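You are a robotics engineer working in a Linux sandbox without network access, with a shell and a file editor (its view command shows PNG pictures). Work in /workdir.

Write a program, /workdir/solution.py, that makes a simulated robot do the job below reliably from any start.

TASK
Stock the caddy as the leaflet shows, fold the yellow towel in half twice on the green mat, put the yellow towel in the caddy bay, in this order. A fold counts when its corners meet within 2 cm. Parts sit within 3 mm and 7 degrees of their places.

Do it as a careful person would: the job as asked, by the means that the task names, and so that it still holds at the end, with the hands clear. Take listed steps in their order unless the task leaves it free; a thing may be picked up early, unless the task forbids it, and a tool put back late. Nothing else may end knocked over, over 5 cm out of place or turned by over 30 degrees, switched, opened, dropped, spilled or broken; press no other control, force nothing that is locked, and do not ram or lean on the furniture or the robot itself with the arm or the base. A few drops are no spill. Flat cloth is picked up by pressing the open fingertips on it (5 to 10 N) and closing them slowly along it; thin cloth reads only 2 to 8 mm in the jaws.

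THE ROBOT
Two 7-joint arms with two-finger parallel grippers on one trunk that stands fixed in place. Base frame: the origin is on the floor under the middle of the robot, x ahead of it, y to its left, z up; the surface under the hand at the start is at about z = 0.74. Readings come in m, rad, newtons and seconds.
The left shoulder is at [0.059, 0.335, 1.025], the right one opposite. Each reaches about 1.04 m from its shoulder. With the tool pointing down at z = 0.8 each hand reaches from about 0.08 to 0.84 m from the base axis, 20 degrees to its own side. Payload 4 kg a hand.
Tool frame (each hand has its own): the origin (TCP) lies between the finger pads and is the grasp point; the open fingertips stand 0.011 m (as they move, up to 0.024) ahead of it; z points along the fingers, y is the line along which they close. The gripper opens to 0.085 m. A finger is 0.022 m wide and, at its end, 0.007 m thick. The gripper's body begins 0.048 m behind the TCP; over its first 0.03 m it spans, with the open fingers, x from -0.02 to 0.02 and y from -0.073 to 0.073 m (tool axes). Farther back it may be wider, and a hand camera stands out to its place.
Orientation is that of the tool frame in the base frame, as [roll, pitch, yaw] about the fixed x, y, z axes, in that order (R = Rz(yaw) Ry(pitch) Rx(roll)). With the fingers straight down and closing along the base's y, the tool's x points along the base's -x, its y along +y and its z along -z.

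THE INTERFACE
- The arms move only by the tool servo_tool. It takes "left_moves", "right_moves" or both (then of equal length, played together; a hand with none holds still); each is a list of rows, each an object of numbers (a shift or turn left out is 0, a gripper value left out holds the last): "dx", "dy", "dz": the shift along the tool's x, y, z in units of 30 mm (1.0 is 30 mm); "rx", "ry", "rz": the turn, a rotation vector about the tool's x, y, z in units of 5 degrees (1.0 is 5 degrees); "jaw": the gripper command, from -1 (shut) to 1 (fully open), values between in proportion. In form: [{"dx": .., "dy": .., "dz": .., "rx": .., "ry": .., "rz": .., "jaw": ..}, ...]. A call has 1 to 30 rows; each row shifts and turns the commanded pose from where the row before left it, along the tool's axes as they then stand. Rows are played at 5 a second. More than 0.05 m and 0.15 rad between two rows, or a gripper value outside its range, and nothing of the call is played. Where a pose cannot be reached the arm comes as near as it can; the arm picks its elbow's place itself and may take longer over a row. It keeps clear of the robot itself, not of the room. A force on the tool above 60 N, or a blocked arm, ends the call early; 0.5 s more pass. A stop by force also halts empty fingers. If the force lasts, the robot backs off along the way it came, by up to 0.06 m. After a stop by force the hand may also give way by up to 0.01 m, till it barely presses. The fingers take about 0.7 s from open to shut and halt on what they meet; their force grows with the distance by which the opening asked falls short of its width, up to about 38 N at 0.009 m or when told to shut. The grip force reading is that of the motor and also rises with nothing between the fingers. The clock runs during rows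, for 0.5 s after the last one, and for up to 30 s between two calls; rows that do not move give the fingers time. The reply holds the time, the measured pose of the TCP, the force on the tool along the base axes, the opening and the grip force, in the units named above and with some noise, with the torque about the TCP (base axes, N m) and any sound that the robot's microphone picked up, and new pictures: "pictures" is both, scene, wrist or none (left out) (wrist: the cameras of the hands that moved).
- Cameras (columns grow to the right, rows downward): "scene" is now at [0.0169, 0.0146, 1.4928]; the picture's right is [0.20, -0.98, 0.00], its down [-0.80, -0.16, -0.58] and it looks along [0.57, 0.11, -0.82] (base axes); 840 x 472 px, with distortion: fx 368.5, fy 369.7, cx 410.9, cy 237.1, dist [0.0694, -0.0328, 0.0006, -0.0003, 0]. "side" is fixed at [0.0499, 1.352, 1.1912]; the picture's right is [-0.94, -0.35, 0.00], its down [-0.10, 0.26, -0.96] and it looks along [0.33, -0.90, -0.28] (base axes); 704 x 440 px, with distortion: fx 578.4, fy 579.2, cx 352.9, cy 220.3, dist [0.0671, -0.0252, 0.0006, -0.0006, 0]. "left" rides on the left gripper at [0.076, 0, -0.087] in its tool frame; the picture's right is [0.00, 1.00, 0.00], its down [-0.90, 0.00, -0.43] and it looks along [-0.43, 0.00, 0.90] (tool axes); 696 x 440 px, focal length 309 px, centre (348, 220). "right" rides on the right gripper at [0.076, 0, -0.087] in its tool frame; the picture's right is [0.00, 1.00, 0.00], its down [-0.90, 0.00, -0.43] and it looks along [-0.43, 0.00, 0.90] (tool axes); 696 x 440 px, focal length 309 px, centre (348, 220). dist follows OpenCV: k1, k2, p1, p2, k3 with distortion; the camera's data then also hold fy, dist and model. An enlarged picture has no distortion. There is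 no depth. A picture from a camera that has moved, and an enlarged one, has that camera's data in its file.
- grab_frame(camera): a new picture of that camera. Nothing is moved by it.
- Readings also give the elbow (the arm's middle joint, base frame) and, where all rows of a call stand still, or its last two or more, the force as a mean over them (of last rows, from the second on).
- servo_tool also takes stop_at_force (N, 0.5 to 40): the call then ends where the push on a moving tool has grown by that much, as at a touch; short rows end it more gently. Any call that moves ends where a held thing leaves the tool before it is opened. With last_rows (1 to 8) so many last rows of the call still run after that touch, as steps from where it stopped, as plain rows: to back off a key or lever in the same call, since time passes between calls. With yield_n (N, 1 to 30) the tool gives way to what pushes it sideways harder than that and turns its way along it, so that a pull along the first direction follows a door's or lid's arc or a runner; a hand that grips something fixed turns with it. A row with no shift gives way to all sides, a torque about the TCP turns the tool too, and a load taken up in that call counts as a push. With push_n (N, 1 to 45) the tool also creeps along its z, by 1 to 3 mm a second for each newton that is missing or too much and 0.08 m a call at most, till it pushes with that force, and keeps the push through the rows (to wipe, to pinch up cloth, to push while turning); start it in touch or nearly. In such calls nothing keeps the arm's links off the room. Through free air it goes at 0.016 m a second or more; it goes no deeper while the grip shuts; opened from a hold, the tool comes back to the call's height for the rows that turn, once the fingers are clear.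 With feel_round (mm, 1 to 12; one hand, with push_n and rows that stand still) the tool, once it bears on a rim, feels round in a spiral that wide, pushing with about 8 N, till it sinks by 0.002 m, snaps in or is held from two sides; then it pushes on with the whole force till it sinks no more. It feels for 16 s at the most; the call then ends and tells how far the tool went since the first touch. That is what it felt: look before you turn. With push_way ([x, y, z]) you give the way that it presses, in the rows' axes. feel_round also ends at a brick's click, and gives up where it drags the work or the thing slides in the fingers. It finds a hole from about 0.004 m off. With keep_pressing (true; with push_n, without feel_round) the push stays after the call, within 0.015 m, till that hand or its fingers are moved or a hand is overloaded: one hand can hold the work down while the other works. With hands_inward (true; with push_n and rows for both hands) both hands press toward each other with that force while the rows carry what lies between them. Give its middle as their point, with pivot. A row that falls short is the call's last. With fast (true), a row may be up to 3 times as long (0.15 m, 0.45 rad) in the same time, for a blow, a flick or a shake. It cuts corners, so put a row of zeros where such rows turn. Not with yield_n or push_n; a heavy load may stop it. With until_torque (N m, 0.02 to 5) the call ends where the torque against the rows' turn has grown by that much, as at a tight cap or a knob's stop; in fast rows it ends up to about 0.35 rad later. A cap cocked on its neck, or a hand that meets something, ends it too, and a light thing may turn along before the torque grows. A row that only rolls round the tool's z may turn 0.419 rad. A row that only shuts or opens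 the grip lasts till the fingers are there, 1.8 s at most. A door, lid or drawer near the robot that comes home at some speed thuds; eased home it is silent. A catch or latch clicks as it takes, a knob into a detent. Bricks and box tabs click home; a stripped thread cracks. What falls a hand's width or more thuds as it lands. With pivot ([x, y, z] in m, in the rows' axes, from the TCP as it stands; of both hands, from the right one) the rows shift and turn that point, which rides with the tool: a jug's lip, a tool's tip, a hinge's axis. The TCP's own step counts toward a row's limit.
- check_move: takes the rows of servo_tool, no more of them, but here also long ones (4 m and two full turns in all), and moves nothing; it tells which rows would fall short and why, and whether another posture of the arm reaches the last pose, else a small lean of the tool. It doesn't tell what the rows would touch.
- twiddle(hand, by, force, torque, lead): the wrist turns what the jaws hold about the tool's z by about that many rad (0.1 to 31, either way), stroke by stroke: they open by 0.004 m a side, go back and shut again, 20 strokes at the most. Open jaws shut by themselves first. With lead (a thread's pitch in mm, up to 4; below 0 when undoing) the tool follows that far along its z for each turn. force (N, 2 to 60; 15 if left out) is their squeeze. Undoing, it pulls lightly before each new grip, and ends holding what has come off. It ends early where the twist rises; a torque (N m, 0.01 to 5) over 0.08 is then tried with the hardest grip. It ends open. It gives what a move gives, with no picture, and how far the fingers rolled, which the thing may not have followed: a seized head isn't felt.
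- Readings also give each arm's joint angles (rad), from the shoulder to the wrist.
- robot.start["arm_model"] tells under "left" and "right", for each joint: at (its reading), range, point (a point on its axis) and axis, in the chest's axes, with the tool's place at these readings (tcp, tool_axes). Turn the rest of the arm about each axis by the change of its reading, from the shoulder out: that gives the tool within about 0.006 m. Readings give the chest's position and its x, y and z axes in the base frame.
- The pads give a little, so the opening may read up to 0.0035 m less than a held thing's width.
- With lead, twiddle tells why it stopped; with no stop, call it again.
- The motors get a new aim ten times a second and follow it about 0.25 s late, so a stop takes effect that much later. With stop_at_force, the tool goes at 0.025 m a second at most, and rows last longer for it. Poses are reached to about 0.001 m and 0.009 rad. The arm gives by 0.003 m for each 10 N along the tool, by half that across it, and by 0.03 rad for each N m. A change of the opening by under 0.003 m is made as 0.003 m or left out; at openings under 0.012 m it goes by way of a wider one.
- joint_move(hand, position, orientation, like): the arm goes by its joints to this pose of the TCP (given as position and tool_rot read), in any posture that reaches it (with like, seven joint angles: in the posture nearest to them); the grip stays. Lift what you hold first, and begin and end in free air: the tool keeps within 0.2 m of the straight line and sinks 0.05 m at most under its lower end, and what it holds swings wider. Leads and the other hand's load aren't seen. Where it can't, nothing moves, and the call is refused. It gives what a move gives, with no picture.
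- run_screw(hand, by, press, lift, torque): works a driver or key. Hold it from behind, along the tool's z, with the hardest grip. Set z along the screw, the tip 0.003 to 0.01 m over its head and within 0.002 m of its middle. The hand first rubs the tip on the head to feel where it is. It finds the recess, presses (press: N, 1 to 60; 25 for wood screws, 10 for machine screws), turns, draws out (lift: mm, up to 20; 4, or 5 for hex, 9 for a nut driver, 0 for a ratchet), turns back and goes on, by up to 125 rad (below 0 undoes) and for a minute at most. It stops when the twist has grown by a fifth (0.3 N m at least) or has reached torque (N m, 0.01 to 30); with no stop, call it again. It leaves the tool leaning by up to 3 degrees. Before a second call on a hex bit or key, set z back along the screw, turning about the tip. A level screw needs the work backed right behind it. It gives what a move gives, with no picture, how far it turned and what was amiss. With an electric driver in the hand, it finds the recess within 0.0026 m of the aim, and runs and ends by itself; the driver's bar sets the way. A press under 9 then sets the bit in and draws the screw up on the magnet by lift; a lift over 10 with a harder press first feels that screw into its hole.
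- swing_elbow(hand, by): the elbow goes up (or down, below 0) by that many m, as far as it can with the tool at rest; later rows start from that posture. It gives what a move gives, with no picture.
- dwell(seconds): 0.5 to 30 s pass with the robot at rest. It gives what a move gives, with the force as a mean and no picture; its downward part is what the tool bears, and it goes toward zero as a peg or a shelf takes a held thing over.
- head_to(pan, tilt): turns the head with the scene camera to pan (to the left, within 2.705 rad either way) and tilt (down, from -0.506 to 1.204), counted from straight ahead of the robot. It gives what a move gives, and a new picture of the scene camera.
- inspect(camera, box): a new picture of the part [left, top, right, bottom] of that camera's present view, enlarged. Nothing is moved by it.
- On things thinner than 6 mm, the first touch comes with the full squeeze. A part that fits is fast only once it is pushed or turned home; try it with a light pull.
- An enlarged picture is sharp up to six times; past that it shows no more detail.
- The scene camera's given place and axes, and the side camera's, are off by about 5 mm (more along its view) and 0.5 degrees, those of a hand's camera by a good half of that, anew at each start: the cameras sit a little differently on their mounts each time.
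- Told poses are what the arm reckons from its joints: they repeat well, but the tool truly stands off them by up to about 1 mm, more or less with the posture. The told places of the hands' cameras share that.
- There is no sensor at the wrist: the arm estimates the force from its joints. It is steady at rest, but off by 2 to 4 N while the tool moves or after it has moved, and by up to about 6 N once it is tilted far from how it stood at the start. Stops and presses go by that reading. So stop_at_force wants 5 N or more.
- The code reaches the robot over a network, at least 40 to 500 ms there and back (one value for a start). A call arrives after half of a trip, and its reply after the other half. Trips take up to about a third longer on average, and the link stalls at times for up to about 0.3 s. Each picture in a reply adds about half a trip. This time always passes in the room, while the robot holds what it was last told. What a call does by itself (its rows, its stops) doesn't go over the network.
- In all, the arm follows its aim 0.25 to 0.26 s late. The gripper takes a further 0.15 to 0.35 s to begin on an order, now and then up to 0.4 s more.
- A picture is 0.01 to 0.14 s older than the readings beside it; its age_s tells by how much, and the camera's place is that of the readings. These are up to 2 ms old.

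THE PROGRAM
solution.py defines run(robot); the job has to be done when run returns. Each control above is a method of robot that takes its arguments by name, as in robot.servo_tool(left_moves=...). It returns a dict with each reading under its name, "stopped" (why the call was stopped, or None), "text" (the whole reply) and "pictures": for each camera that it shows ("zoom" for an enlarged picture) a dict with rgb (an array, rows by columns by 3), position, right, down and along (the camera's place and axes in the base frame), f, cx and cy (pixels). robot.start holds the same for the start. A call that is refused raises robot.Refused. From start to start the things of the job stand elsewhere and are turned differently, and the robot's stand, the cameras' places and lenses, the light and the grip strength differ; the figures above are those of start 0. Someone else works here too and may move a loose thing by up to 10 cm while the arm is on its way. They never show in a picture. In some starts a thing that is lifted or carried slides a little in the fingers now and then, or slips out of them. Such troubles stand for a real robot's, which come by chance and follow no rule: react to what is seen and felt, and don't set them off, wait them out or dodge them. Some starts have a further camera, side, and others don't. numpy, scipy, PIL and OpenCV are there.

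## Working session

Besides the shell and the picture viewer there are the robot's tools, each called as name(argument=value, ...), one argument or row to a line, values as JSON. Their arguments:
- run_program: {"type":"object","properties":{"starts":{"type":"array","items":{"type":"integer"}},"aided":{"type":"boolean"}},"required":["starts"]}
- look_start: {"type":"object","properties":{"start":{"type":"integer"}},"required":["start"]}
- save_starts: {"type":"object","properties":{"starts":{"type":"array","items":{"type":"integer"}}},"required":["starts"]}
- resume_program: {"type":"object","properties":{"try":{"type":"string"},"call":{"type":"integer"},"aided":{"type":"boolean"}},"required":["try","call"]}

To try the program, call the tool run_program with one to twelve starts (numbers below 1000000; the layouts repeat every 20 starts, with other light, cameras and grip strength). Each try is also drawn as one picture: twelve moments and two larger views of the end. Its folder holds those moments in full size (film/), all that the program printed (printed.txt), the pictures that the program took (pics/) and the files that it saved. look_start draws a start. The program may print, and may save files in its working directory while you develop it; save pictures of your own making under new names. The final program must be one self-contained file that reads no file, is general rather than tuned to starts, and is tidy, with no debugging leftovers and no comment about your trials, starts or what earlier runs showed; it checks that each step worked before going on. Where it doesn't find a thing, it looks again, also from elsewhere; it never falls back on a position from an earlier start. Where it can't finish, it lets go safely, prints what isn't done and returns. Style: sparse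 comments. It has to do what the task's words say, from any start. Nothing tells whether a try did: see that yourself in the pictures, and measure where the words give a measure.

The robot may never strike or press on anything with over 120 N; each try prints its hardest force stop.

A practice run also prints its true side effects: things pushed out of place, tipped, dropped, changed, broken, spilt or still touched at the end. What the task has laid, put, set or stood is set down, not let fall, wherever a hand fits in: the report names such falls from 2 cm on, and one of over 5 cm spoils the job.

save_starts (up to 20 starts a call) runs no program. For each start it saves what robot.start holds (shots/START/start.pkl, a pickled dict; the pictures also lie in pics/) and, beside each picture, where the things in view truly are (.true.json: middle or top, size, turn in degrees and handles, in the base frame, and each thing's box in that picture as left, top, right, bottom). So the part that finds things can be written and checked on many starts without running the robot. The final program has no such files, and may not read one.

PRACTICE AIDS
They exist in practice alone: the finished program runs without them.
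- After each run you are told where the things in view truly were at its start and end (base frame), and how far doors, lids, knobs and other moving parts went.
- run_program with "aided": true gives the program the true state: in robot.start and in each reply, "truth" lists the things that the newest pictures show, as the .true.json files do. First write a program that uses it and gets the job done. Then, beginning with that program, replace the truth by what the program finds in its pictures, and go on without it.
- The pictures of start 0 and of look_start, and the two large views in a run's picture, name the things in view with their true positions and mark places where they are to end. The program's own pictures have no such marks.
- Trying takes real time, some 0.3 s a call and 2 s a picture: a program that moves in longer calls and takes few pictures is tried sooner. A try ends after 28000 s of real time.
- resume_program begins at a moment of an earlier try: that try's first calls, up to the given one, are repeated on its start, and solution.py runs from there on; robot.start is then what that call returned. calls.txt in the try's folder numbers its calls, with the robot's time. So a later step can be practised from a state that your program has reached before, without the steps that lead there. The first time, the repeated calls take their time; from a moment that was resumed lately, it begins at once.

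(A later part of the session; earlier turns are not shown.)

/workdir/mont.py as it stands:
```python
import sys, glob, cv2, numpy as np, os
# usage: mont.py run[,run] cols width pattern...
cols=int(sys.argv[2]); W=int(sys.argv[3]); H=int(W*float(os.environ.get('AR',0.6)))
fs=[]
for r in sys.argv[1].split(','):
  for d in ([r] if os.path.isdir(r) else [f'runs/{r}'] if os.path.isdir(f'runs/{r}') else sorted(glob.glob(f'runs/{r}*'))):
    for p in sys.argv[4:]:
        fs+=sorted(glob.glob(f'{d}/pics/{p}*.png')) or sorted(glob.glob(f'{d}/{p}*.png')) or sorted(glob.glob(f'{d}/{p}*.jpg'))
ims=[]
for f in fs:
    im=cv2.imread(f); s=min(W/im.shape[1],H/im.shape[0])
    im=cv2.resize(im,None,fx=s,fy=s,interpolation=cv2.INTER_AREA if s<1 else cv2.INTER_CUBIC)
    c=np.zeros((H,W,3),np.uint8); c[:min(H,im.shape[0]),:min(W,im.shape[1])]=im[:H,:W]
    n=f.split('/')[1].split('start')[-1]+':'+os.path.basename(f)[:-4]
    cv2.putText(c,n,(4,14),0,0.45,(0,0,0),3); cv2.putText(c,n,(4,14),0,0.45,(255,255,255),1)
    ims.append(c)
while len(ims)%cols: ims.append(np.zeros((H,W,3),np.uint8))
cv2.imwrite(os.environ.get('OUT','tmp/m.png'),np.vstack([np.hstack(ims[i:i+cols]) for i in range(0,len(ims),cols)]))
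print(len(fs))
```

run_program(
  starts=[0,1,2,3,4,5,6,7],
  aided=true,
)

```text
start 0: the program ran to its end; ended at 57 s after 13 calls; force stops 0; side effects: none; picture: runs/005_start0/film.png
truly, at the start (base frame, m): mix oil bottle middle [0.643, -0.261, 0.789], turned -168.0 degrees; mix oil bottle middle [0.756, -0.239, 0.789], turned 22.0 degrees; fuel stabilizer bottle middle [0.402, -0.228, 0.796], turned 96.0 degrees; grease jar middle [0.553, -0.246, 0.769], turned -61.0 degrees; plug socket middle [0.409, -0.165, 0.771], turned -177.0 degrees; long spark plug middle [0.46, -0.182, 0.787], turned 0.0 degrees; long spark plug middle [0.46, -0.23, 0.787], turned 0.0 degrees; tire gauge middle [0.46, -0.278, 0.808], turned 0.0 degrees; yellow towel middle [0.635, 0.331, 0.764], its own corners [[0.618, 0.339, 0.743], [0.616, 0.234, 0.75], [0.602, 0.24, 0.759], [0.692, 0.39, 0.743]], 24% lying open; green mat top [0.6, 0.335, 0.742], turned -90.0 degrees; caddy bay top [0.519, -0.01, 0.744], turned -90.0 degrees; tractor caddy middle [0.575, -0.01, 0.757], turned -90.0 degrees
truly, at the end (base frame, m): mix oil bottle middle [0.643, -0.261, 0.789], turned -168.0 degrees; mix oil bottle middle [0.756, -0.239, 0.789], turned 22.0 degrees; fuel stabilizer bottle middle [0.402, -0.228, 0.796], turned 96.0 degrees; grease jar middle [0.553, -0.246, 0.769], turned -61.0 degrees; plug socket middle [0.409, -0.165, 0.771], turned -177.0 degrees; long spark plug middle [0.46, -0.182, 0.787], turned 0.0 degrees; long spark plug middle [0.46, -0.23, 0.787], turned 0.0 degrees; tire gauge middle [0.46, -0.278, 0.808], turned 0.0 degrees; yellow towel middle [0.629, 0.303, 0.754], its own corners [[0.538, 0.375, 0.744], [0.609, 0.106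, 0.753], [0.549, 0.378, 0.773], [0.656, 0.469, 0.743]], 40% lying open; green mat top [0.6, 0.335, 0.742], turned -90.0 degrees; caddy bay top [0.518, -0.015, 0.744], turned -89.0 degrees; tractor caddy middle [0.574, -0.014, 0.757], turned -89.0 degrees
shut t 18.8 stop None
    left [0.6845, 0.3775, 0.7686] yaw -134 F [-0.4, 0.2, 7.3] w 0.0049 g 9.2 q [-0.052, 1.016, 0.059, 1.121, -0.059, 0.997, -0.684]
    right [0.5144, -0.1755, 0.9924] yaw -0 F [-0.4, 0.8, 0.3] w 0.0853 g 0.1 q [-0.141, 0.567, -0.78, 1.433, 0.403, 1.306, 2.475]
    towel [[0.618, 0.339, 0.743], [0.616, 0.234, 0.752], [0.606, 0.242, 0.761], [0.694, 0.392, 0.743]] 0.23 0.794
up t 22.4 stop None
    left [0.6007, 0.1653, 1.194] yaw 162 F [-0.2, -0.1, 0.5] w 0.002 g 37.3 q [0.227, 0.538, -0.178, 0.677, 0.11, 1.744, -0.035]
    right [0.5146, -0.1753, 0.9923] yaw -0 F [-1.0, 1.0, 0.1] w 0.0853 g 0.1 q [-0.14, 0.567, -0.78, 1.433, 0.403, 1.306, 2.473]
    towel [[0.638, 0.151, 0.875], [0.559, 0.152, 0.835], [0.636, 0.136, 1.004], [0.66, 0.134, 1.126]] 0.13 1.179
laid t 31.5 stop None
    left [0.4804, 0.3336, 1.1193] yaw -180 F [-0.2, 0.2, -0.9] w 0.0853 g 0.0 q [-0.204, -0.035, -0.182, 1.742, -0.014, 1.018, 0.024]
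    right [0.5145, -0.1753, 0.9923] yaw -0 F [0.2, 1.0, 1.2] w 0.0853 g 0.0 q [-0.141, 0.569, -0.78, 1.433, 0.401, 1.306, 2.475]
    towel [[0.646, 0.324, 0.758], [0.537, 0.263, 0.747], [0.601, 0.356, 0.773], [0.641, 0.495, 0.744]] 0.3 0.79
shut t 43.2 stop None
    left [0.5442, 0.2768, 0.7675] yaw -103 F [1.9, 0.1, 7.6] w 0.0081 g 19.5 q [0.117, 0.768, 0.014, 1.724, -0.01, 0.634, -1.44]
    right [0.5144, -0.1754, 0.9924] yaw -0 F [-0.5, 0.5, 0.6] w 0.0853 g 0.0 q [-0.141, 0.567, -0.78, 1.433, 0.403, 1.306, 2.475]
    towel [[0.646, 0.324, 0.758], [0.538, 0.263, 0.743], [0.601, 0.355, 0.774], [0.641, 0.495, 0.744]] 0.29 0.789
up t 46.8 stop None
    left [0.6019, 0.508, 1.1949] yaw -162 F [-1.0, -1.5, -0.2] w 0.002 g 37.7 q [-0.363, 0.559, -0.119, 0.635, 0.072, 1.765, -0.019]
    right [0.5145, -0.1753, 0.9925] yaw -0 F [0.3, 0.8, 0.4] w 0.0853 g 0.0 q [-0.141, 0.567, -0.78, 1.433, 0.403, 1.306, 2.473]
    towel [[0.631, 0.632, 0.946], [0.6, 0.508, 1.184], [0.724, 0.589, 0.938], [0.636, 0.448, 0.783]] 0.12 1.184
laid t 56.6 stop None
    left [0.4798, 0.3344, 1.1208] yaw 180 F [0.2, -2.0, -0.1] w 0.0853 g 0.1 q [-0.223, -0.037, -0.197, 1.738, -0.017, 1.021, 0.033]
    right [0.5145, -0.1753, 0.9923] yaw -0 F [-1.4, 0.7, 2.1] w 0.0853 g 0.1 q [-0.141, 0.569, -0.78, 1.433, 0.403, 1.306, 2.475]
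    towel [[0.538, 0.375, 0.744], [0.609, 0.106, 0.753], [0.549, 0.378, 0.773], [0.656, 0.469, 0.743]] 0.4 0.791
184.3696002960205

start 1: the program ran to its end; ended at 46 s after 13 calls; force stops 0; side effects: none; picture: runs/005_start1/film.png
truly, at the start (base frame, m): mix oil bottle middle [0.461, -0.372, 0.789], turned 104.0 degrees; mix oil bottle middle [0.66, -0.434, 0.789], turned -148.0 degrees; fuel stabilizer bottle middle [0.813, -0.373, 0.796], turned 88.0 degrees; grease jar middle [0.526, -0.448, 0.769], turned 173.0 degrees; plug socket middle [0.464, -0.263, 0.771], turned 51.0 degrees; long spark plug middle [0.51, -0.282, 0.787], turned 0.0 degrees; long spark plug middle [0.51, -0.33, 0.787], turned 0.0 degrees; tire gauge middle [0.51, -0.378, 0.808], turned 0.0 degrees; yellow towel middle [0.638, 0.208, 0.764], its own corners [[0.62, 0.221, 0.743], [0.601, 0.114, 0.764], [0.568, 0.138, 0.773], [0.711, 0.263, 0.743]], 24% lying open; green mat top [0.65, 0.235, 0.742], turned -90.0 degrees; caddy bay top [0.569, -0.11, 0.744], turned -90.0 degrees; tractor caddy middle [0.625, -0.11, 0.757], turned -90.0 degrees
truly, at the end (base frame, m): mix oil bottle middle [0.461, -0.372, 0.789], turned 104.0 degrees; mix oil bottle middle [0.66, -0.434, 0.789], turned -148.0 degrees; fuel stabilizer bottle middle [0.813, -0.373, 0.796], turned 88.0 degrees; grease jar middle [0.526, -0.448, 0.769], turned 173.0 degrees; plug socket middle [0.464, -0.263, 0.771], turned 51.0 degrees; long spark plug middle [0.51, -0.282, 0.787], turned 0.0 degrees; long spark plug middle [0.51, -0.33, 0.787], turned 0.0 degrees; tire gauge middle [0.51, -0.378, 0.808], turned 0.0 degrees; yellow towel middle [0.669, 0.191, 0.754], its own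 corners [[0.657, 0.212, 0.743], [0.641, 0.014, 0.741], [0.686, 0.143, 0.753], [0.649, 0.382, 0.752]], 44% lying open; green mat top [0.65, 0.235, 0.742], turned -90.0 degrees; caddy bay top [0.568, -0.112, 0.744], turned -90.0 degrees; tractor caddy middle [0.625, -0.112, 0.757], turned -90.0 degrees
shut t 15.4 stop None
    left [0.7019, 0.2506, 0.7677] yaw -143 F [0.9, -2.6, 6.2] w 0.0036 g 7.0 q [0.183, 1.065, 0.159, 1.014, -0.168, 1.065, -0.668]
    right [0.4566, -0.2955, 1.022] yaw -0 F [0.7, 0.4, -2.0] w 0.0852 g 0.0 q [-0.775, 0.691, -1.517, 1.632, 0.693, 1.489, 2.349]
    towel [[0.62, 0.221, 0.743], [0.603, 0.114, 0.766], [0.576, 0.137, 0.779], [0.73, 0.276, 0.759]] 0.23 0.795
up t 18.8 stop None
    left [0.6517, 0.0641, 1.1921] yaw 156 F [1.3, 0.0, 0.2] w 0.0028 g 4.7 q [0.407, 0.602, -0.044, 0.618, 0.033, 1.539, -0.005]
    right [0.4569, -0.2954, 1.022] yaw -0 F [0.6, 0.4, -2.7] w 0.0852 g 0.1 q [-0.775, 0.691, -1.517, 1.632, 0.693, 1.489, 2.349]
    towel [[0.692, -0.027, 0.922], [0.621, 0.059, 0.826], [0.596, -0.027, 1.033], [0.674, 0.03, 1.188]] 0.14 1.195
laid t 27.2 stop None
    left [0.5321, 0.2553, 1.1206] yaw 170 F [1.1, 0.2, -0.3] w 0.0852 g 0.0 q [0.099, 0.096, -0.056, 1.604, 0.0, 1.021, 0.014]
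    right [0.4568, -0.2954, 1.022] yaw -0 F [2.0, 1.7, -1.4] w 0.0852 g 0.2 q [-0.775, 0.691, -1.517, 1.632, 0.693, 1.489, 2.349]
    towel [[0.671, 0.213, 0.746], [0.596, 0.151, 0.743], [0.654, 0.351, 0.794], [0.708, 0.431, 0.751]] 0.34 0.794
shut t 34.4 stop None
    left [0.6037, 0.1633, 0.7701] yaw -108 F [1.6, -1.7, 6.8] w 0.0064 g 12.6 q [0.398, 0.902, 0.188, 1.393, -0.195, 0.857, -1.407]
    right [0.4566, -0.2955, 1.022] yaw -0 F [-1.1, 1.7, -1.9] w 0.0852 g 0.1 q [-0.775, 0.691, -1.517, 1.632, 0.693, 1.489, 2.349]
    towel [[0.672, 0.213, 0.746], [0.592, 0.152, 0.742], [0.662, 0.349, 0.787], [0.708, 0.431, 0.751]] 0.33 0.787
up t 37.8 stop None
    left [0.6502, 0.4065, 1.1947] yaw -173 F [0.7, -0.4, -2.0] w 0.004 g 6.9 q [-0.119, 0.541, 0.031, 0.679, -0.019, 1.651, 0.021]
    right [0.4568, -0.2954, 1.022] yaw -0 F [0.6, 0.4, -2.4] w 0.0852 g 0.0 q [-0.775, 0.689, -1.517, 1.632, 0.693, 1.489, 2.349]
    towel [[0.638, 0.376, 0.926], [0.645, 0.408, 1.154], [0.634, 0.386, 0.963], [0.699, 0.501, 0.827]] 0.13 1.186
laid t 46.4 stop None
    left [0.5304, 0.2556, 1.1185] yaw 171 F [0.9, -0.6, -1.2] w 0.0852 g 0.1 q [0.122, 0.093, -0.033, 1.614, 0.0, 1.014, 0.012]
    right [0.4568, -0.2953, 1.0219] yaw -0 F [-0.1, 0.7, -1.6] w 0.0852 g 0.2 q [-0.775, 0.691, -1.517, 1.632, 0.693, 1.489, 2.349]
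    towel [[0.657, 0.212, 0.743], [0.641, 0.014, 0.741], [0.686, 0.143, 0.753], [0.649, 0.382, 0.752]] 0.44 0.775
164.42630219459534

start 2: the program ran to its end; ended at 51 s after 13 calls; force stops 0; side effects: none; picture: runs/005_start2/film.png
truly, at the start (base frame, m): mix oil bottle middle [0.653, -0.395, 0.789], turned 4.0 degrees; mix oil bottle middle [0.807, -0.191, 0.789], turned 58.0 degrees; fuel stabilizer bottle middle [0.624, -0.325, 0.796], turned 168.0 degrees; grease jar middle [0.693, -0.293, 0.769], turned 135.0 degrees; plug socket middle [0.507, -0.323, 0.771], turned -20.0 degrees; long spark plug middle [0.46, -0.282, 0.787], turned 0.0 degrees; long spark plug middle [0.46, -0.33, 0.787], turned 0.0 degrees; tire gauge middle [0.46, -0.378, 0.808], turned 0.0 degrees; yellow towel middle [0.576, 0.245, 0.768], its own corners [[0.554, 0.264, 0.743], [0.529, 0.163, 0.757], [0.51, 0.177, 0.762], [0.645, 0.297, 0.743]], 19% lying open; caddy bay top [0.519, -0.11, 0.744], turned -90.0 degrees; tractor caddy middle [0.575, -0.11, 0.757], turned -90.0 degrees
truly, at the end (base frame, m): mix oil bottle middle [0.653, -0.395, 0.789], turned 4.0 degrees; mix oil bottle middle [0.807, -0.191, 0.789], turned 58.0 degrees; fuel stabilizer bottle middle [0.624, -0.325, 0.796], turned 168.0 degrees; grease jar middle [0.693, -0.293, 0.769], turned 135.0 degrees; plug socket middle [0.507, -0.323, 0.771], turned -20.0 degrees; long spark plug middle [0.46, -0.282, 0.787], turned 0.0 degrees; long spark plug middle [0.46, -0.33, 0.787], turned 0.0 degrees; tire gauge middle [0.46, -0.378, 0.808], turned 0.0 degrees; yellow towel middle [0.62, 0.179, 0.755], its own corners [[0.669, 0.284, 0.743], [0.536, 0.137, 0.767], [0.592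, 0.138, 0.743], [0.632, 0.32, 0.743]], 35% lying open; green mat top [0.6, 0.235, 0.742], turned -90.0 degrees; caddy bay top [0.518, -0.111, 0.744], turned -90.0 degrees; tractor caddy middle [0.575, -0.111, 0.757], turned -90.0 degrees
shut t 15.6 stop None
    left [0.6345, 0.2913, 0.7677] yaw -143 F [-2.8, 4.4, 5.9] w 0.0051 g 4.0 q [0.18, 0.923, 0.209, 1.356, -0.208, 0.881, -0.569]
    right [0.5343, -0.3282, 1.0] yaw 0 F [-0.5, -1.3, 0.8] w 0.0851 g 0.1 q [-0.621, 0.688, -1.145, 1.433, 0.625, 1.415, 2.613]
    towel [[0.554, 0.264, 0.743], [0.529, 0.162, 0.762], [0.521, 0.181, 0.783], [0.652, 0.297, 0.744]] 0.18 0.81
up t 19.0 stop None
    left [0.5973, 0.0643, 1.1969] yaw 153 F [-0.9, 1.0, -1.1] w 0.0024 g 35.2 q [0.447, 0.545, -0.028, 0.672, 0.019, 1.641, 0.0]
    right [0.5346, -0.3282, 0.9999] yaw 0 F [0.5, -1.1, -0.1] w 0.0851 g 0.1 q [-0.621, 0.688, -1.145, 1.433, 0.625, 1.415, 2.613]
    towel [[0.62, 0.082, 0.903], [0.528, 0.075, 0.869], [0.634, 0.043, 1.045], [0.607, 0.043, 1.199]] 0.11 1.21
laid t 27.4 stop None
    left [0.4811, 0.2573, 1.1198] yaw 170 F [-1.0, 0.6, -0.9] w 0.0851 g 0.0 q [0.106, -0.024, -0.049, 1.733, -0.017, 1.011, 0.031]
    right [0.5345, -0.3282, 0.9998] yaw 0 F [-0.1, -0.6, 1.7] w 0.0851 g 0.0 q [-0.621, 0.688, -1.145, 1.433, 0.625, 1.415, 2.615]
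    towel [[0.602, 0.26, 0.743], [0.524, 0.202, 0.743], [0.639, 0.298, 0.743], [0.603, 0.453, 0.781]] 0.33 0.791
shut t 38.7 stop None
    left [0.5291, 0.2164, 0.7689] yaw -109 F [-0.3, -1.5, 6.5] w 0.0035 g 2.9 q [0.33, 0.766, 0.145, 1.728, -0.157, 0.658, -1.344]
    right [0.5342, -0.3284, 1.0] yaw 0 F [0.1, -1.6, 1.1] w 0.0851 g 0.1 q [-0.621, 0.688, -1.145, 1.433, 0.625, 1.415, 2.615]
    towel [[0.602, 0.258, 0.743], [0.521, 0.202, 0.742], [0.641, 0.289, 0.743], [0.6, 0.45, 0.781]] 0.3 0.791
up t 41.9 stop None
    left [0.6001, 0.4071, 1.1944] yaw -172 F [-0.7, 0.3, -0.4] w 0.0016 g 34.9 q [-0.145, 0.545, 0.014, 0.644, -0.019, 1.838, 0.016]
    right [0.5344, -0.3283, 0.9999] yaw 0 F [-1.0, -1.1, -0.2] w 0.0851 g 0.1 q [-0.621, 0.686, -1.145, 1.433, 0.625, 1.415, 2.615]
    towel [[0.681, 0.42, 0.86], [0.563, 0.438, 1.057], [0.616, 0.342, 1.064], [0.598, 0.456, 0.876]] 0.13 1.193
laid t 51.2 stop None
    left [0.4833, 0.2573, 1.1195] yaw 170 F [-0.5, 0.7, 0.1] w 0.0851 g 0.0 q [0.12, -0.019, -0.037, 1.73, -0.016, 1.009, 0.031]
    right [0.5343, -0.3284, 0.9999] yaw 0 F [-0.1, -1.8, -0.8] w 0.0851 g 0.1 q [-0.621, 0.686, -1.145, 1.433, 0.623, 1.415, 2.615]
    towel [[0.669, 0.284, 0.743], [0.536, 0.137, 0.767], [0.592, 0.138, 0.743], [0.632, 0.32, 0.743]] 0.35 0.778
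173.16471004486084

start 3: the program ran to its end; ended at 50 s after 13 calls; force stops 0; side effects: none; picture: runs/005_start3/film.png
truly, at the start (base frame, m): mix oil bottle middle [0.481, -0.371, 0.789], turned 1.0 degrees; mix oil bottle middle [0.593, -0.341, 0.789], turned -35.0 degrees; fuel stabilizer bottle middle [0.368, -0.379, 0.796], turned -148.0 degrees; grease jar middle [0.669, -0.241, 0.769], turned -125.0 degrees; plug socket middle [0.524, -0.264, 0.771], turned 54.0 degrees; long spark plug middle [0.36, -0.232, 0.787], turned 0.0 degrees; long spark plug middle [0.36, -0.28, 0.787], turned 0.0 degrees; tire gauge middle [0.36, -0.328, 0.808], turned 0.0 degrees; yellow towel middle [0.514, 0.246, 0.762], its own corners [[0.49, 0.266, 0.743], [0.498, 0.161, 0.782], [0.457, 0.155, 0.785], [0.597, 0.281, 0.743]], 25% lying open; green mat top [0.5, 0.285, 0.742], turned -90.0 degrees; caddy bay top [0.419, -0.06, 0.744], turned -90.0 degrees; tractor caddy middle [0.475, -0.06, 0.757], turned -90.0 degrees
truly, at the end (base frame, m): mix oil bottle middle [0.481, -0.371, 0.789], turned 1.0 degrees; mix oil bottle middle [0.593, -0.341, 0.789], turned -35.0 degrees; fuel stabilizer bottle middle [0.368, -0.379, 0.796], turned -148.0 degrees; grease jar middle [0.669, -0.241, 0.769], turned -125.0 degrees; plug socket middle [0.524, -0.264, 0.771], turned 54.0 degrees; long spark plug middle [0.36, -0.232, 0.787], turned 0.0 degrees; long spark plug middle [0.36, -0.28, 0.787], turned 0.0 degrees; tire gauge middle [0.36, -0.328, 0.808], turned 0.0 degrees; yellow towel middle [0.492, 0.27, 0.759], its own corners [[0.461, 0.283, 0.744], [0.505, 0.075, 0.745], [0.529, 0.261, 0.743], [0.47, 0.451, 0.743]], 38% lying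 open; green mat top [0.5, 0.285, 0.742], turned -90.0 degrees; caddy bay top [0.418, -0.063, 0.744], turned -90.0 degrees; tractor caddy middle [0.474, -0.063, 0.757], turned -90.0 degrees
shut t 15.9 stop None
    left [0.5832, 0.2744, 0.7682] yaw -157 F [-1.7, -0.6, 8.4] w 0.0032 g 6.4 q [0.101, 0.836, -0.002, 1.555, -0.003, 0.75, -0.497]
    right [0.4168, -0.1938, 1.0723] yaw -0 F [-0.3, 0.2, 0.6] w 0.0852 g 0.2 q [-0.415, 0.325, -1.056, 1.557, 0.284, 1.424, 2.482]
    towel [[0.49, 0.266, 0.743], [0.5, 0.162, 0.781], [0.462, 0.152, 0.788], [0.599, 0.281, 0.744]] 0.24 0.792
up t 19.2 stop None
    left [0.4998, 0.1141, 1.1942] yaw 154 F [0.2, -0.3, 0.0] w 0.0016 g 41.3 q [0.356, 0.456, -0.216, 0.801, 0.106, 1.859, -0.058]
    right [0.417, -0.1937, 1.0722] yaw -0 F [-0.6, -0.3, 1.0] w 0.0852 g 0.0 q [-0.415, 0.325, -1.056, 1.557, 0.284, 1.424, 2.482]
    towel [[0.587, 0.122, 0.893], [0.501, 0.135, 0.804], [0.487, 0.044, 0.965], [0.516, 0.087, 1.161]] 0.13 1.185
laid t 28.8 stop None
    left [0.3821, 0.2972, 1.1189] yaw 174 F [1.3, 1.1, -1.4] w 0.0852 g 0.0 q [-0.157, -0.279, -0.166, 1.934, -0.096, 1.068, 0.127]
    right [0.4171, -0.1937, 1.0721] yaw -0 F [-0.5, -0.5, 0.9] w 0.0852 g 0.0 q [-0.415, 0.325, -1.056, 1.557, 0.284, 1.424, 2.482]
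    towel [[0.591, 0.261, 0.743], [0.518, 0.174, 0.75], [0.478, 0.28, 0.772], [0.545, 0.538, 0.744]] 0.36 0.783
shut t 36.7 stop None
    left [0.5203, 0.1888, 0.7677] yaw 87 F [2.1, -0.1, 6.4] w 0.0019 g 40.8 q [0.08, 0.799, -0.337, 1.724, 0.387, 0.679, 0.997]
    right [0.417, -0.1938, 1.0722] yaw -0 F [0.0, 0.1, 0.6] w 0.0852 g 0.3 q [-0.415, 0.325, -1.056, 1.557, 0.284, 1.424, 2.484]
    towel [[0.591, 0.262, 0.743], [0.511, 0.175, 0.745], [0.477, 0.281, 0.774], [0.549, 0.535, 0.744]] 0.34 0.783
up t 40.7 stop None
    left [0.5005, 0.4548, 1.1969] yaw -165 F [0.4, 1.1, -0.2] w 0.0019 g 40.9 q [-0.258, 0.386, 0.031, 0.888, -0.007, 1.871, 0.024]
    right [0.4171, -0.1938, 1.0722] yaw -0 F [0.5, 0.0, 0.7] w 0.0852 g 0.0 q [-0.415, 0.325, -1.056, 1.559, 0.284, 1.424, 2.484]
    towel [[0.499, 0.432, 0.912], [0.511, 0.448, 1.162], [0.563, 0.431, 0.918], [0.43, 0.518, 0.796]] 0.18 1.186
laid t 49.7 stop None
    left [0.3806, 0.2988, 1.1201] yaw 174 F [-0.1, -0.9, 2.1] w 0.0852 g 0.0 q [0.091, -0.283, 0.01, 1.937, -0.014, 1.068, 0.038]
    right [0.417, -0.1936, 1.0722] yaw -0 F [0.4, -0.5, 0.3] w 0.0852 g 0.0 q [-0.415, 0.325, -1.056, 1.557, 0.284, 1.424, 2.482]
    towel [[0.461, 0.283, 0.744], [0.505, 0.075, 0.745], [0.529, 0.261, 0.743], [0.47, 0.451, 0.743]] 0.38 0.789
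143.40854930877686

start 4: the program ran to its end; ended at 51 s after 13 calls; force stops 0; side effects: none; picture: runs/005_start4/film.png
truly, at the start (base frame, m): mix oil bottle middle [0.617, -0.389, 0.789], turned 90.0 degrees; mix oil bottle middle [0.659, -0.239, 0.789], turned -87.0 degrees; fuel stabilizer bottle middle [0.513, -0.258, 0.796], turned -172.0 degrees; grease jar middle [0.514, -0.319, 0.769], turned -75.0 degrees; plug socket middle [0.605, -0.235, 0.771], turned 163.0 degrees; long spark plug middle [0.41, -0.232, 0.787], turned 0.0 degrees; long spark plug middle [0.41, -0.28, 0.787], turned 0.0 degrees; tire gauge middle [0.41, -0.328, 0.808], turned 0.0 degrees; yellow towel middle [0.576, 0.344, 0.768], its own corners [[0.552, 0.361, 0.743], [0.539, 0.26, 0.747], [0.533, 0.268, 0.769], [0.636, 0.412, 0.743]], 20% lying open; green mat top [0.55, 0.285, 0.742], turned -90.0 degrees; caddy bay top [0.469, -0.06, 0.744], turned -90.0 degrees; tractor caddy middle [0.525, -0.06, 0.757], turned -90.0 degrees; leaflet middle [0.866, -0.181, 0.873], turned -94.0 degrees
truly, at the end (base frame, m): mix oil bottle middle [0.617, -0.389, 0.789], turned 90.0 degrees; mix oil bottle middle [0.659, -0.239, 0.789], turned -87.0 degrees; fuel stabilizer bottle middle [0.513, -0.258, 0.796], turned -172.0 degrees; grease jar middle [0.514, -0.319, 0.769], turned -75.0 degrees; plug socket middle [0.605, -0.235, 0.771], turned 163.0 degrees; long spark plug middle [0.41, -0.232, 0.787], turned 0.0 degrees; long spark plug middle [0.41, -0.28, 0.787], turned 0.0 degrees; tire gauge middle [0.41, -0.328, 0.808], turned 0.0 degrees; yellow towel middle [0.527, 0.186, 0.758], its own corners [[0.634, 0.235, 0.766], [0.598, 0.072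, 0.742], [0.563, 0.122, 0.756], [0.513, 0.322, 0.761]], 31% lying open; green mat top [0.55, 0.285, 0.742], turned -90.0 degrees; caddy bay top [0.468, -0.062, 0.744], turned -90.0 degrees; tractor caddy middle [0.525, -0.062, 0.757], turned -90.0 degrees; leaflet middle [0.866, -0.181, 0.873], turned -94.0 degrees
shut t 16.2 stop None
    left [0.6272, 0.4059, 0.7696] yaw -131 F [-3.9, 3.2, 7.3] w 0.0037 g 8.9 q [-0.091, 0.911, 0.075, 1.367, -0.068, 0.866, -0.672]
    right [0.4958, -0.2226, 1.0474] yaw 0 F [0.6, 0.8, 0.1] w 0.0853 g 0.0 q [-0.41, 0.557, -1.105, 1.41, 0.494, 1.47, 2.463]
    towel [[0.553, 0.361, 0.743], [0.538, 0.259, 0.746], [0.534, 0.267, 0.767], [0.635, 0.415, 0.742]] 0.18 0.799
up t 19.8 stop None
    left [0.5472, 0.1127, 1.1964] yaw 156 F [-1.4, 0.6, 0.2] w 0.0031 g 8.7 q [0.323, 0.511, -0.23, 0.71, 0.126, 1.81, -0.056]
    right [0.4961, -0.2225, 1.0473] yaw 0 F [0.2, 0.8, 0.1] w 0.0853 g 0.0 q [-0.408, 0.557, -1.105, 1.41, 0.494, 1.47, 2.463]
    towel [[0.564, 0.086, 0.931], [0.532, 0.128, 0.862], [0.505, 0.073, 0.976], [0.568, 0.115, 1.155]] 0.12 1.192
laid t 29.3 stop None
    left [0.4312, 0.2971, 1.1202] yaw 174 F [-1.1, -0.4, -0.1] w 0.0853 g 0.1 q [-0.194, -0.155, -0.222, 1.84, -0.07, 1.035, 0.096]
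    right [0.4959, -0.2228, 1.0473] yaw 0 F [1.1, 1.2, 0.3] w 0.0853 g 0.1 q [-0.41, 0.557, -1.105, 1.41, 0.494, 1.47, 2.464]
    towel [[0.586, 0.328, 0.753], [0.528, 0.27, 0.744], [0.566, 0.284, 0.778], [0.562, 0.481, 0.743]] 0.25 0.805
shut t 37.7 stop None
    left [0.5291, 0.2855, 0.7697] yaw 85 F [-1.7, 1.8, 5.3] w 0.0024 g 39.9 q [-0.113, 0.78, -0.316, 1.756, 0.358, 0.661, 1.251]
    right [0.4958, -0.2228, 1.0473] yaw 0 F [1.9, 0.6, 0.1] w 0.0853 g 0.0 q [-0.41, 0.557, -1.105, 1.412, 0.494, 1.47, 2.464]
    towel [[0.588, 0.323, 0.753], [0.529, 0.27, 0.742], [0.547, 0.286, 0.753], [0.562, 0.481, 0.743]] 0.24 0.783
up t 42.0 stop None
    left [0.5507, 0.4539, 1.1973] yaw -166 F [-1.5, -0.3, -0.4] w 0.002 g 39.5 q [-0.236, 0.456, 0.033, 0.78, -0.016, 1.829, 0.021]
    right [0.4959, -0.2229, 1.0473] yaw 0 F [1.8, 1.1, 0.0] w 0.0853 g 0.0 q [-0.41, 0.557, -1.105, 1.412, 0.494, 1.468, 2.464]
    towel [[0.595, 0.491, 0.951], [0.582, 0.476, 1.153], [0.542, 0.461, 1.151], [0.536, 0.504, 0.928]] 0.12 1.19
laid t 50.5 stop None
    left [0.4309, 0.2972, 1.1201] yaw 174 F [-2.3, -0.4, 1.0] w 0.0853 g 0.1 q [0.066, -0.159, -0.009, 1.85, -0.012, 1.028, 0.03]
    right [0.496, -0.2229, 1.0473] yaw 0 F [1.0, 0.7, -0.3] w 0.0853 g 0.1 q [-0.41, 0.557, -1.105, 1.412, 0.494, 1.47, 2.464]
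    towel [[0.634, 0.235, 0.766], [0.598, 0.072, 0.742], [0.563, 0.122, 0.756], [0.513, 0.322, 0.761]] 0.31 0.793
181.04659461975098

start 5: the program ran to its end; ended at 45 s after 13 calls; force stops 0; side effects: none; picture: runs/005_start5/film.png
truly, at the start (base frame, m): mix oil bottle middle [0.64, -0.379, 0.789], turned -80.0 degrees; mix oil bottle middle [0.653, -0.511, 0.789], turned 44.0 degrees; fuel stabilizer bottle middle [0.559, -0.399, 0.796], turned 6.0 degrees; grease jar middle [0.352, -0.54, 0.769], turned -150.0 degrees; plug socket middle [0.421, -0.457, 0.771], turned 124.0 degrees; long spark plug middle [0.36, -0.382, 0.787], turned 0.0 degrees; long spark plug middle [0.36, -0.43, 0.787], turned 0.0 degrees; tire gauge middle [0.36, -0.478, 0.808], turned 0.0 degrees; yellow towel middle [0.468, 0.172, 0.764], its own corners [[0.45, 0.198, 0.743], [0.419, 0.077, 0.778], [0.403, 0.109, 0.769], [0.565, 0.206, 0.743]], 26% lying open; green mat top [0.5, 0.135, 0.742], turned -90.0 degrees; caddy bay top [0.419, -0.21, 0.744], turned -90.0 degrees; tractor caddy middle [0.475, -0.21, 0.757], turned -90.0 degrees
truly, at the end (base frame, m): mix oil bottle middle [0.64, -0.379, 0.789], turned -80.0 degrees; mix oil bottle middle [0.653, -0.511, 0.789], turned 44.0 degrees; fuel stabilizer bottle middle [0.559, -0.399, 0.796], turned 6.0 degrees; grease jar middle [0.352, -0.54, 0.769], turned -150.0 degrees; plug socket middle [0.421, -0.457, 0.771], turned 124.0 degrees; long spark plug middle [0.36, -0.382, 0.787], turned 0.0 degrees; long spark plug middle [0.36, -0.43, 0.787], turned 0.0 degrees; tire gauge middle [0.36, -0.478, 0.808], turned 0.0 degrees; yellow towel middle [0.462, 0.047, 0.761], its own corners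 [[0.501, 0.117, 0.752], [0.526, -0.056, 0.77], [0.483, -0.06, 0.743], [0.494, 0.134, 0.743]], 24% lying open; green mat top [0.5, 0.135, 0.742], turned -90.0 degrees; caddy bay top [0.419, -0.21, 0.744], turned -90.0 degrees; tractor caddy middle [0.475, -0.21, 0.757], turned -90.0 degrees
shut t 12.0 stop None
    left [0.5523, 0.199, 0.7677] yaw -161 F [1.1, -1.0, 6.5] w 0.0 g 30.3 q [0.262, 0.806, 0.012, 1.628, -0.019, 0.703, -0.571]
    right [0.4706, -0.4493, 1.0812] yaw 0 F [1.6, 3.4, 0.6] w 0.0853 g 0.1 q [0.494, 0.436, 1.213, 1.445, -0.408, 1.536, -2.44]
    towel [[0.45, 0.198, 0.743], [0.421, 0.077, 0.779], [0.405, 0.106, 0.774], [0.565, 0.206, 0.743]] 0.25 0.797
up t 15.5 stop None
    left [0.5004, -0.0357, 1.1938] yaw 140 F [0.2, 0.6, -0.8] w 0.0 g 31.2 q [0.609, 0.565, -0.232, 0.635, 0.148, 1.761, -0.054]
    right [0.4708, -0.4492, 1.0812] yaw 0 F [0.4, 0.9, 0.2] w 0.0853 g 0.0 q [0.496, 0.436, 1.213, 1.445, -0.407, 1.536, -2.44]
    towel [[0.45, 0.198, 0.743], [0.421, 0.077, 0.779], [0.404, 0.107, 0.772], [0.565, 0.21, 0.743]] 0.26 0.797
laid t 24.1 stop None
    left [0.391, 0.1836, 1.1202] yaw 155 F [1.1, 0.8, 0.1] w 0.0853 g 0.2 q [0.101, -0.182, -0.243, 1.857, -0.08, 1.045, 0.106]
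    right [0.4709, -0.4492, 1.0811] yaw 0 F [-0.1, 2.0, -1.0] w 0.0853 g 0.0 q [0.494, 0.436, 1.213, 1.445, -0.408, 1.536, -2.44]
    towel [[0.45, 0.198, 0.743], [0.421, 0.077, 0.779], [0.404, 0.107, 0.772], [0.565, 0.21, 0.743]] 0.26 0.797
shut t 31.6 stop None
    left [0.4266, 0.0895, 0.7698] yaw 63 F [-2.1, 3.1, 8.0] w 0.0067 g 25.4 q [0.328, 0.745, -0.368, 1.869, 0.436, 0.607, 1.079]
    right [0.4705, -0.4493, 1.0812] yaw 0 F [-0.7, 1.1, -0.9] w 0.0853 g 0.1 q [0.494, 0.436, 1.213, 1.445, -0.408, 1.536, -2.44]
    towel [[0.45, 0.199, 0.743], [0.419, 0.07, 0.767], [0.419, 0.102, 0.745], [0.564, 0.209, 0.743]] 0.25 0.795
up t 35.8 stop None
    left [0.4995, 0.3059, 1.1974] yaw 176 F [1.0, 0.1, -1.6] w 0.0023 g 8.8 q [0.023, 0.332, -0.045, 0.969, 0.012, 1.838, 0.0]
    right [0.4707, -0.4492, 1.0812] yaw 0 F [-1.9, 2.3, 2.2] w 0.0853 g 0.1 q [0.496, 0.436, 1.213, 1.445, -0.407, 1.536, -2.44]
    towel [[0.531, 0.322, 0.954], [0.518, 0.305, 1.195], [0.487, 0.294, 1.165], [0.509, 0.336, 0.967]] 0.11 1.201
laid t 45.2 stop None
    left [0.3913, 0.1846, 1.1198] yaw 156 F [0.5, -1.1, 0.6] w 0.0853 g 0.1 q [0.281, -0.182, -0.093, 1.866, -0.044, 1.037, 0.065]
    right [0.4708, -0.4492, 1.0811] yaw 0 F [0.4, 1.3, 0.2] w 0.0853 g 0.0 q [0.494, 0.436, 1.213, 1.445, -0.408, 1.536, -2.44]
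    towel [[0.501, 0.117, 0.752], [0.526, -0.056, 0.77], [0.483, -0.06, 0.743], [0.494, 0.134, 0.743]] 0.24 0.801
131.06002974510193

start 6: the program ran to its end; ended at 51 s after 13 calls; force stops 0; side effects: none; picture: runs/005_start6/film.png
truly, at the start (base frame, m): mix oil bottle middle [0.484, -0.225, 0.789], turned 4.0 degrees; mix oil bottle middle [0.43, -0.312, 0.789], turned -73.0 degrees; fuel stabilizer bottle middle [0.51, -0.312, 0.796], turned -76.0 degrees; grease jar middle [0.656, -0.226, 0.769], turned 61.0 degrees; plug socket middle [0.626, -0.304, 0.771], turned 137.0 degrees; long spark plug middle [0.36, -0.232, 0.787], turned 0.0 degrees; long spark plug middle [0.36, -0.28, 0.787], turned 0.0 degrees; tire gauge middle [0.36, -0.328, 0.808], turned 0.0 degrees; yellow towel middle [0.538, 0.258, 0.764], its own corners [[0.508, 0.277, 0.743], [0.517, 0.155, 0.777], [0.472, 0.218, 0.779], [0.624, 0.315, 0.743]], 24% lying open; green mat top [0.5, 0.285, 0.742], turned -90.0 degrees; caddy bay top [0.419, -0.06, 0.744], turned -90.0 degrees; tractor caddy middle [0.475, -0.06, 0.757], turned -90.0 degrees
truly, at the end (base frame, m): mix oil bottle middle [0.484, -0.225, 0.789], turned 4.0 degrees; mix oil bottle middle [0.43, -0.312, 0.789], turned -73.0 degrees; fuel stabilizer bottle middle [0.51, -0.312, 0.796], turned -76.0 degrees; grease jar middle [0.656, -0.226, 0.769], turned 61.0 degrees; plug socket middle [0.626, -0.304, 0.771], turned 137.0 degrees; long spark plug middle [0.36, -0.232, 0.787], turned 0.0 degrees; long spark plug middle [0.36, -0.28, 0.787], turned 0.0 degrees; tire gauge middle [0.36, -0.328, 0.808], turned 0.0 degrees; yellow towel middle [0.46, 0.369, 0.756], its own corners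 [[0.573, 0.316, 0.743], [0.448, 0.251, 0.751], [0.541, 0.321, 0.745], [0.498, 0.444, 0.754]], 32% lying open; green mat top [0.5, 0.285, 0.742], turned -90.0 degrees; caddy bay top [0.418, -0.061, 0.744], turned -90.0 degrees; tractor caddy middle [0.475, -0.061, 0.757], turned -90.0 degrees
shut t 16.3 stop None
    left [0.6151, 0.3045, 0.7704] yaw -147 F [0.8, 0.3, 7.1] w 0.006 g 5.3 q [0.044, 0.874, 0.0, 1.45, -0.002, 0.806, -0.62]
    right [0.4646, -0.2816, 1.0914] yaw 0 F [0.3, 0.0, 0.2] w 0.0852 g 0.1 q [-0.686, 0.517, -1.337, 1.424, 0.503, 1.583, 2.532]
    towel [[0.508, 0.277, 0.743], [0.518, 0.154, 0.776], [0.486, 0.222, 0.782], [0.624, 0.315, 0.743]] 0.23 0.8
up t 19.6 stop None
    left [0.5017, 0.1153, 1.1943] yaw 154 F [-0.2, 2.9, -2.1] w 0.0028 g 19.9 q [0.332, 0.469, -0.26, 0.78, 0.124, 1.876, -0.065]
    right [0.4648, -0.2813, 1.0914] yaw 0 F [0.2, -0.6, 0.5] w 0.0852 g 0.2 q [-0.686, 0.517, -1.337, 1.424, 0.503, 1.583, 2.532]
    towel [[0.554, 0.083, 0.91], [0.458, 0.144, 0.837], [0.512, 0.053, 0.988], [0.485, 0.092, 1.149]] 0.14 1.178
laid t 28.5 stop None
    left [0.381, 0.2989, 1.12] yaw 174 F [-0.3, -1.2, -1.0] w 0.0852 g 0.1 q [-0.223, -0.283, -0.199, 1.929, -0.127, 1.079, 0.171]
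    right [0.4646, -0.2817, 1.0914] yaw 0 F [0.0, 0.1, 0.5] w 0.0852 g 0.0 q [-0.688, 0.517, -1.337, 1.426, 0.501, 1.583, 2.534]
    towel [[0.571, 0.319, 0.754], [0.444, 0.249, 0.745], [0.541, 0.327, 0.758], [0.498, 0.444, 0.754]] 0.31 0.799
shut t 40.4 stop None
    left [0.4474, 0.264, 0.768] yaw 82 F [-1.7, 3.2, 6.3] w 0.0052 g 3.8 q [-0.028, 0.675, -0.276, 2.03, 0.38, 0.485, 1.19]
    right [0.4645, -0.2818, 1.0914] yaw 0 F [-0.1, -0.3, 0.2] w 0.0852 g 0.0 q [-0.688, 0.517, -1.337, 1.426, 0.501, 1.583, 2.534]
    towel [[0.573, 0.316, 0.743], [0.447, 0.254, 0.744], [0.541, 0.321, 0.745], [0.498, 0.444, 0.754]] 0.32 0.798
up t 41.5 stop stopped in row 3 (left hand): the held thing left the tool; the commanded pose is now the measured one
    left [0.4465, 0.2639, 0.8399] yaw 81 F [-0.6, 1.5, -1.9] w 0.0 g 16.2 q [-0.106, 0.527, -0.379, 1.974, 0.298, 0.696, 1.264]
    right [0.4647, -0.2816, 1.0914] yaw 0 F [-0.7, 0.4, 0.4] w 0.0852 g 0.1 q [-0.688, 0.517, -1.337, 1.424, 0.501, 1.583, 2.534]
    towel [[0.573, 0.316, 0.743], [0.448, 0.251, 0.751], [0.541, 0.321, 0.745], [0.498, 0.444, 0.754]] 0.32 0.798
laid t 50.6 stop None
    left [0.3799, 0.2978, 1.12] yaw 174 F [-0.5, -0.3, -4.0] w 0.0852 g 0.2 q [0.349, -0.297, 0.171, 1.944, 0.089, 1.068, -0.093]
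    right [0.4646, -0.2816, 1.0914] yaw 0 F [-0.7, 0.2, 0.3] w 0.0852 g 0.1 q [-0.688, 0.517, -1.337, 1.424, 0.501, 1.583, 2.534]
    towel [[0.573, 0.316, 0.743], [0.448, 0.251, 0.751], [0.541, 0.321, 0.745], [0.498, 0.444, 0.754]] 0.32 0.798
143.9779634475708

start 7: the program ran to its end; ended at 51 s after 13 calls; force stops 0; side effects: none; picture: runs/005_start7/film.png
truly, at the start (base frame, m): mix oil bottle middle [0.442, -0.335, 0.789], turned -63.0 degrees; mix oil bottle middle [0.577, -0.186, 0.789], turned -117.0 degrees; fuel stabilizer bottle middle [0.526, -0.339, 0.796], turned -91.0 degrees; grease jar middle [0.51, -0.231, 0.769], turned -170.0 degrees; plug socket middle [0.308, -0.17, 0.771], turned 0.0 degrees; long spark plug middle [0.36, -0.182, 0.787], turned 0.0 degrees; long spark plug middle [0.36, -0.23, 0.787], turned 0.0 degrees; tire gauge middle [0.36, -0.278, 0.808], turned 0.0 degrees; yellow towel middle [0.529, 0.277, 0.76], its own corners [[0.533, 0.291, 0.743], [0.453, 0.226, 0.746], [0.455, 0.21, 0.757], [0.662, 0.313, 0.744]], 28% lying open; green mat top [0.5, 0.335, 0.742], turned -90.0 degrees; caddy bay top [0.419, -0.01, 0.744], turned -90.0 degrees; tractor caddy middle [0.475, -0.01, 0.757], turned -90.0 degrees; leaflet middle [0.828, -0.079, 0.873], turned -98.0 degrees
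truly, at the end (base frame, m): mix oil bottle middle [0.442, -0.335, 0.789], turned -63.0 degrees; mix oil bottle middle [0.577, -0.186, 0.789], turned -117.0 degrees; fuel stabilizer bottle middle [0.526, -0.339, 0.796], turned -91.0 degrees; grease jar middle [0.51, -0.231, 0.769], turned -170.0 degrees; plug socket middle [0.308, -0.17, 0.771], turned 0.0 degrees; long spark plug middle [0.36, -0.182, 0.787], turned 0.0 degrees; long spark plug middle [0.36, -0.23, 0.787], turned 0.0 degrees; tire gauge middle [0.36, -0.278, 0.808], turned 0.0 degrees; yellow towel middle [0.517, 0.357, 0.751], its own corners [[0.518, 0.267, 0.745], [0.516, 0.241, 0.743], [0.496, 0.274, 0.744], [0.507, 0.542, 0.762]], 43% lying open; green mat top [0.5, 0.335, 0.742], turned -90.0 degrees; caddy bay top [0.418, -0.012, 0.744], turned -90.0 degrees; tractor caddy middle [0.475, -0.012, 0.757], turned -90.0 degrees; leaflet middle [0.828, -0.079, 0.873], turned -98.0 degrees
shut t 17.4 stop None
    left [0.6494, 0.3108, 0.7681] yaw -165 F [-2.7, 4.0, 7.2] w 0.008 g 17.8 q [-0.103, 0.97, -0.272, 1.279, 0.29, 0.927, -0.494]
    right [0.4936, -0.2276, 0.9914] yaw 0 F [0.0, -0.3, -0.1] w 0.0851 g 0.0 q [-0.414, 0.586, -1.054, 1.552, 0.522, 1.311, 2.435]
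    towel [[0.533, 0.291, 0.743], [0.453, 0.226, 0.746], [0.454, 0.211, 0.759], [0.662, 0.313, 0.747]] 0.28 0.792
up t 20.8 stop None
    left [0.4975, 0.1659, 1.1961] yaw 159 F [0.9, 0.0, -0.2] w 0.0016 g 37.9 q [0.079, 0.417, -0.529, 0.899, 0.215, 1.829, -0.133]
    right [0.4937, -0.2276, 0.9913] yaw 0 F [0.2, -0.1, 0.1] w 0.0851 g 0.1 q [-0.414, 0.586, -1.054, 1.552, 0.522, 1.311, 2.435]
    towel [[0.49, 0.172, 0.869], [0.497, 0.207, 0.761], [0.465, 0.211, 0.921], [0.509, 0.161, 1.179]] 0.12 1.18
laid t 29.7 stop None
    left [0.3796, 0.3354, 1.1205] yaw -180 F [-1.0, 0.4, 0.5] w 0.0851 g 0.1 q [-0.644, -0.312, -0.389, 1.925, -0.244, 1.108, 0.311]
    right [0.4937, -0.2278, 0.9913] yaw 0 F [1.3, 0.6, 0.1] w 0.0851 g 0.1 q [-0.414, 0.586, -1.054, 1.552, 0.522, 1.311, 2.435]
    towel [[0.524, 0.266, 0.745], [0.516, 0.241, 0.743], [0.495, 0.274, 0.749], [0.507, 0.543, 0.762]] 0.43 0.777
shut t 37.2 stop None
    left [0.5197, 0.2559, 0.768] yaw 89 F [0.8, 0.1, 6.8] w 0.0 g 30.5 q [-0.194, 0.831, -0.555, 1.777, 0.639, 0.714, 0.878]
    right [0.4937, -0.2278, 0.9914] yaw 0 F [0.2, 0.8, 0.6] w 0.0851 g 0.1 q [-0.414, 0.586, -1.054, 1.552, 0.522, 1.311, 2.435]
    towel [[0.518, 0.267, 0.743], [0.516, 0.241, 0.743], [0.496, 0.274, 0.744], [0.507, 0.542, 0.762]] 0.43 0.777
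up t 41.6 stop None
    left [0.4988, 0.5058, 1.1948] yaw -158 F [-0.1, -0.2, -0.3] w 0.0 g 30.7 q [-0.508, 0.405, -0.237, 0.88, 0.098, 1.831, -0.061]
    right [0.4937, -0.2276, 0.9914] yaw 0 F [0.7, 1.1, -0.6] w 0.0851 g 0.1 q [-0.414, 0.585, -1.054, 1.552, 0.522, 1.309, 2.435]
    towel [[0.518, 0.267, 0.745], [0.516, 0.241, 0.743], [0.496, 0.274, 0.744], [0.507, 0.542, 0.762]] 0.43 0.777
laid t 51.3 stop None
    left [0.3798, 0.3344, 1.1203] yaw -180 F [-0.9, 0.3, -0.7] w 0.0849 g 0.0 q [-0.325, -0.29, -0.197, 1.932, -0.117, 1.08, 0.155]
    right [0.4937, -0.2277, 0.9913] yaw 0 F [0.4, 0.2, 1.0] w 0.0851 g 0.0 q [-0.414, 0.586, -1.054, 1.552, 0.522, 1.311, 2.435]
    towel [[0.518, 0.267, 0.745], [0.516, 0.241, 0.743], [0.496, 0.274, 0.744], [0.507, 0.542, 0.762]] 0.43 0.777
139.3158586025238
```

```bash
cd /workdir; ls runs/005_start0/pics | grep png | tr '\n' ' '
```

```text
000_left.png 000_right.png 000_scene.png 000_side.png 001_left.png 006_left.png 006_scene.png 010_left.png 015_left.png 015_scene.png 019_left.png 
```

```bash
cd /workdir; python3 mont.py 005 4 480 010_left 019_left
```

```text
11
```

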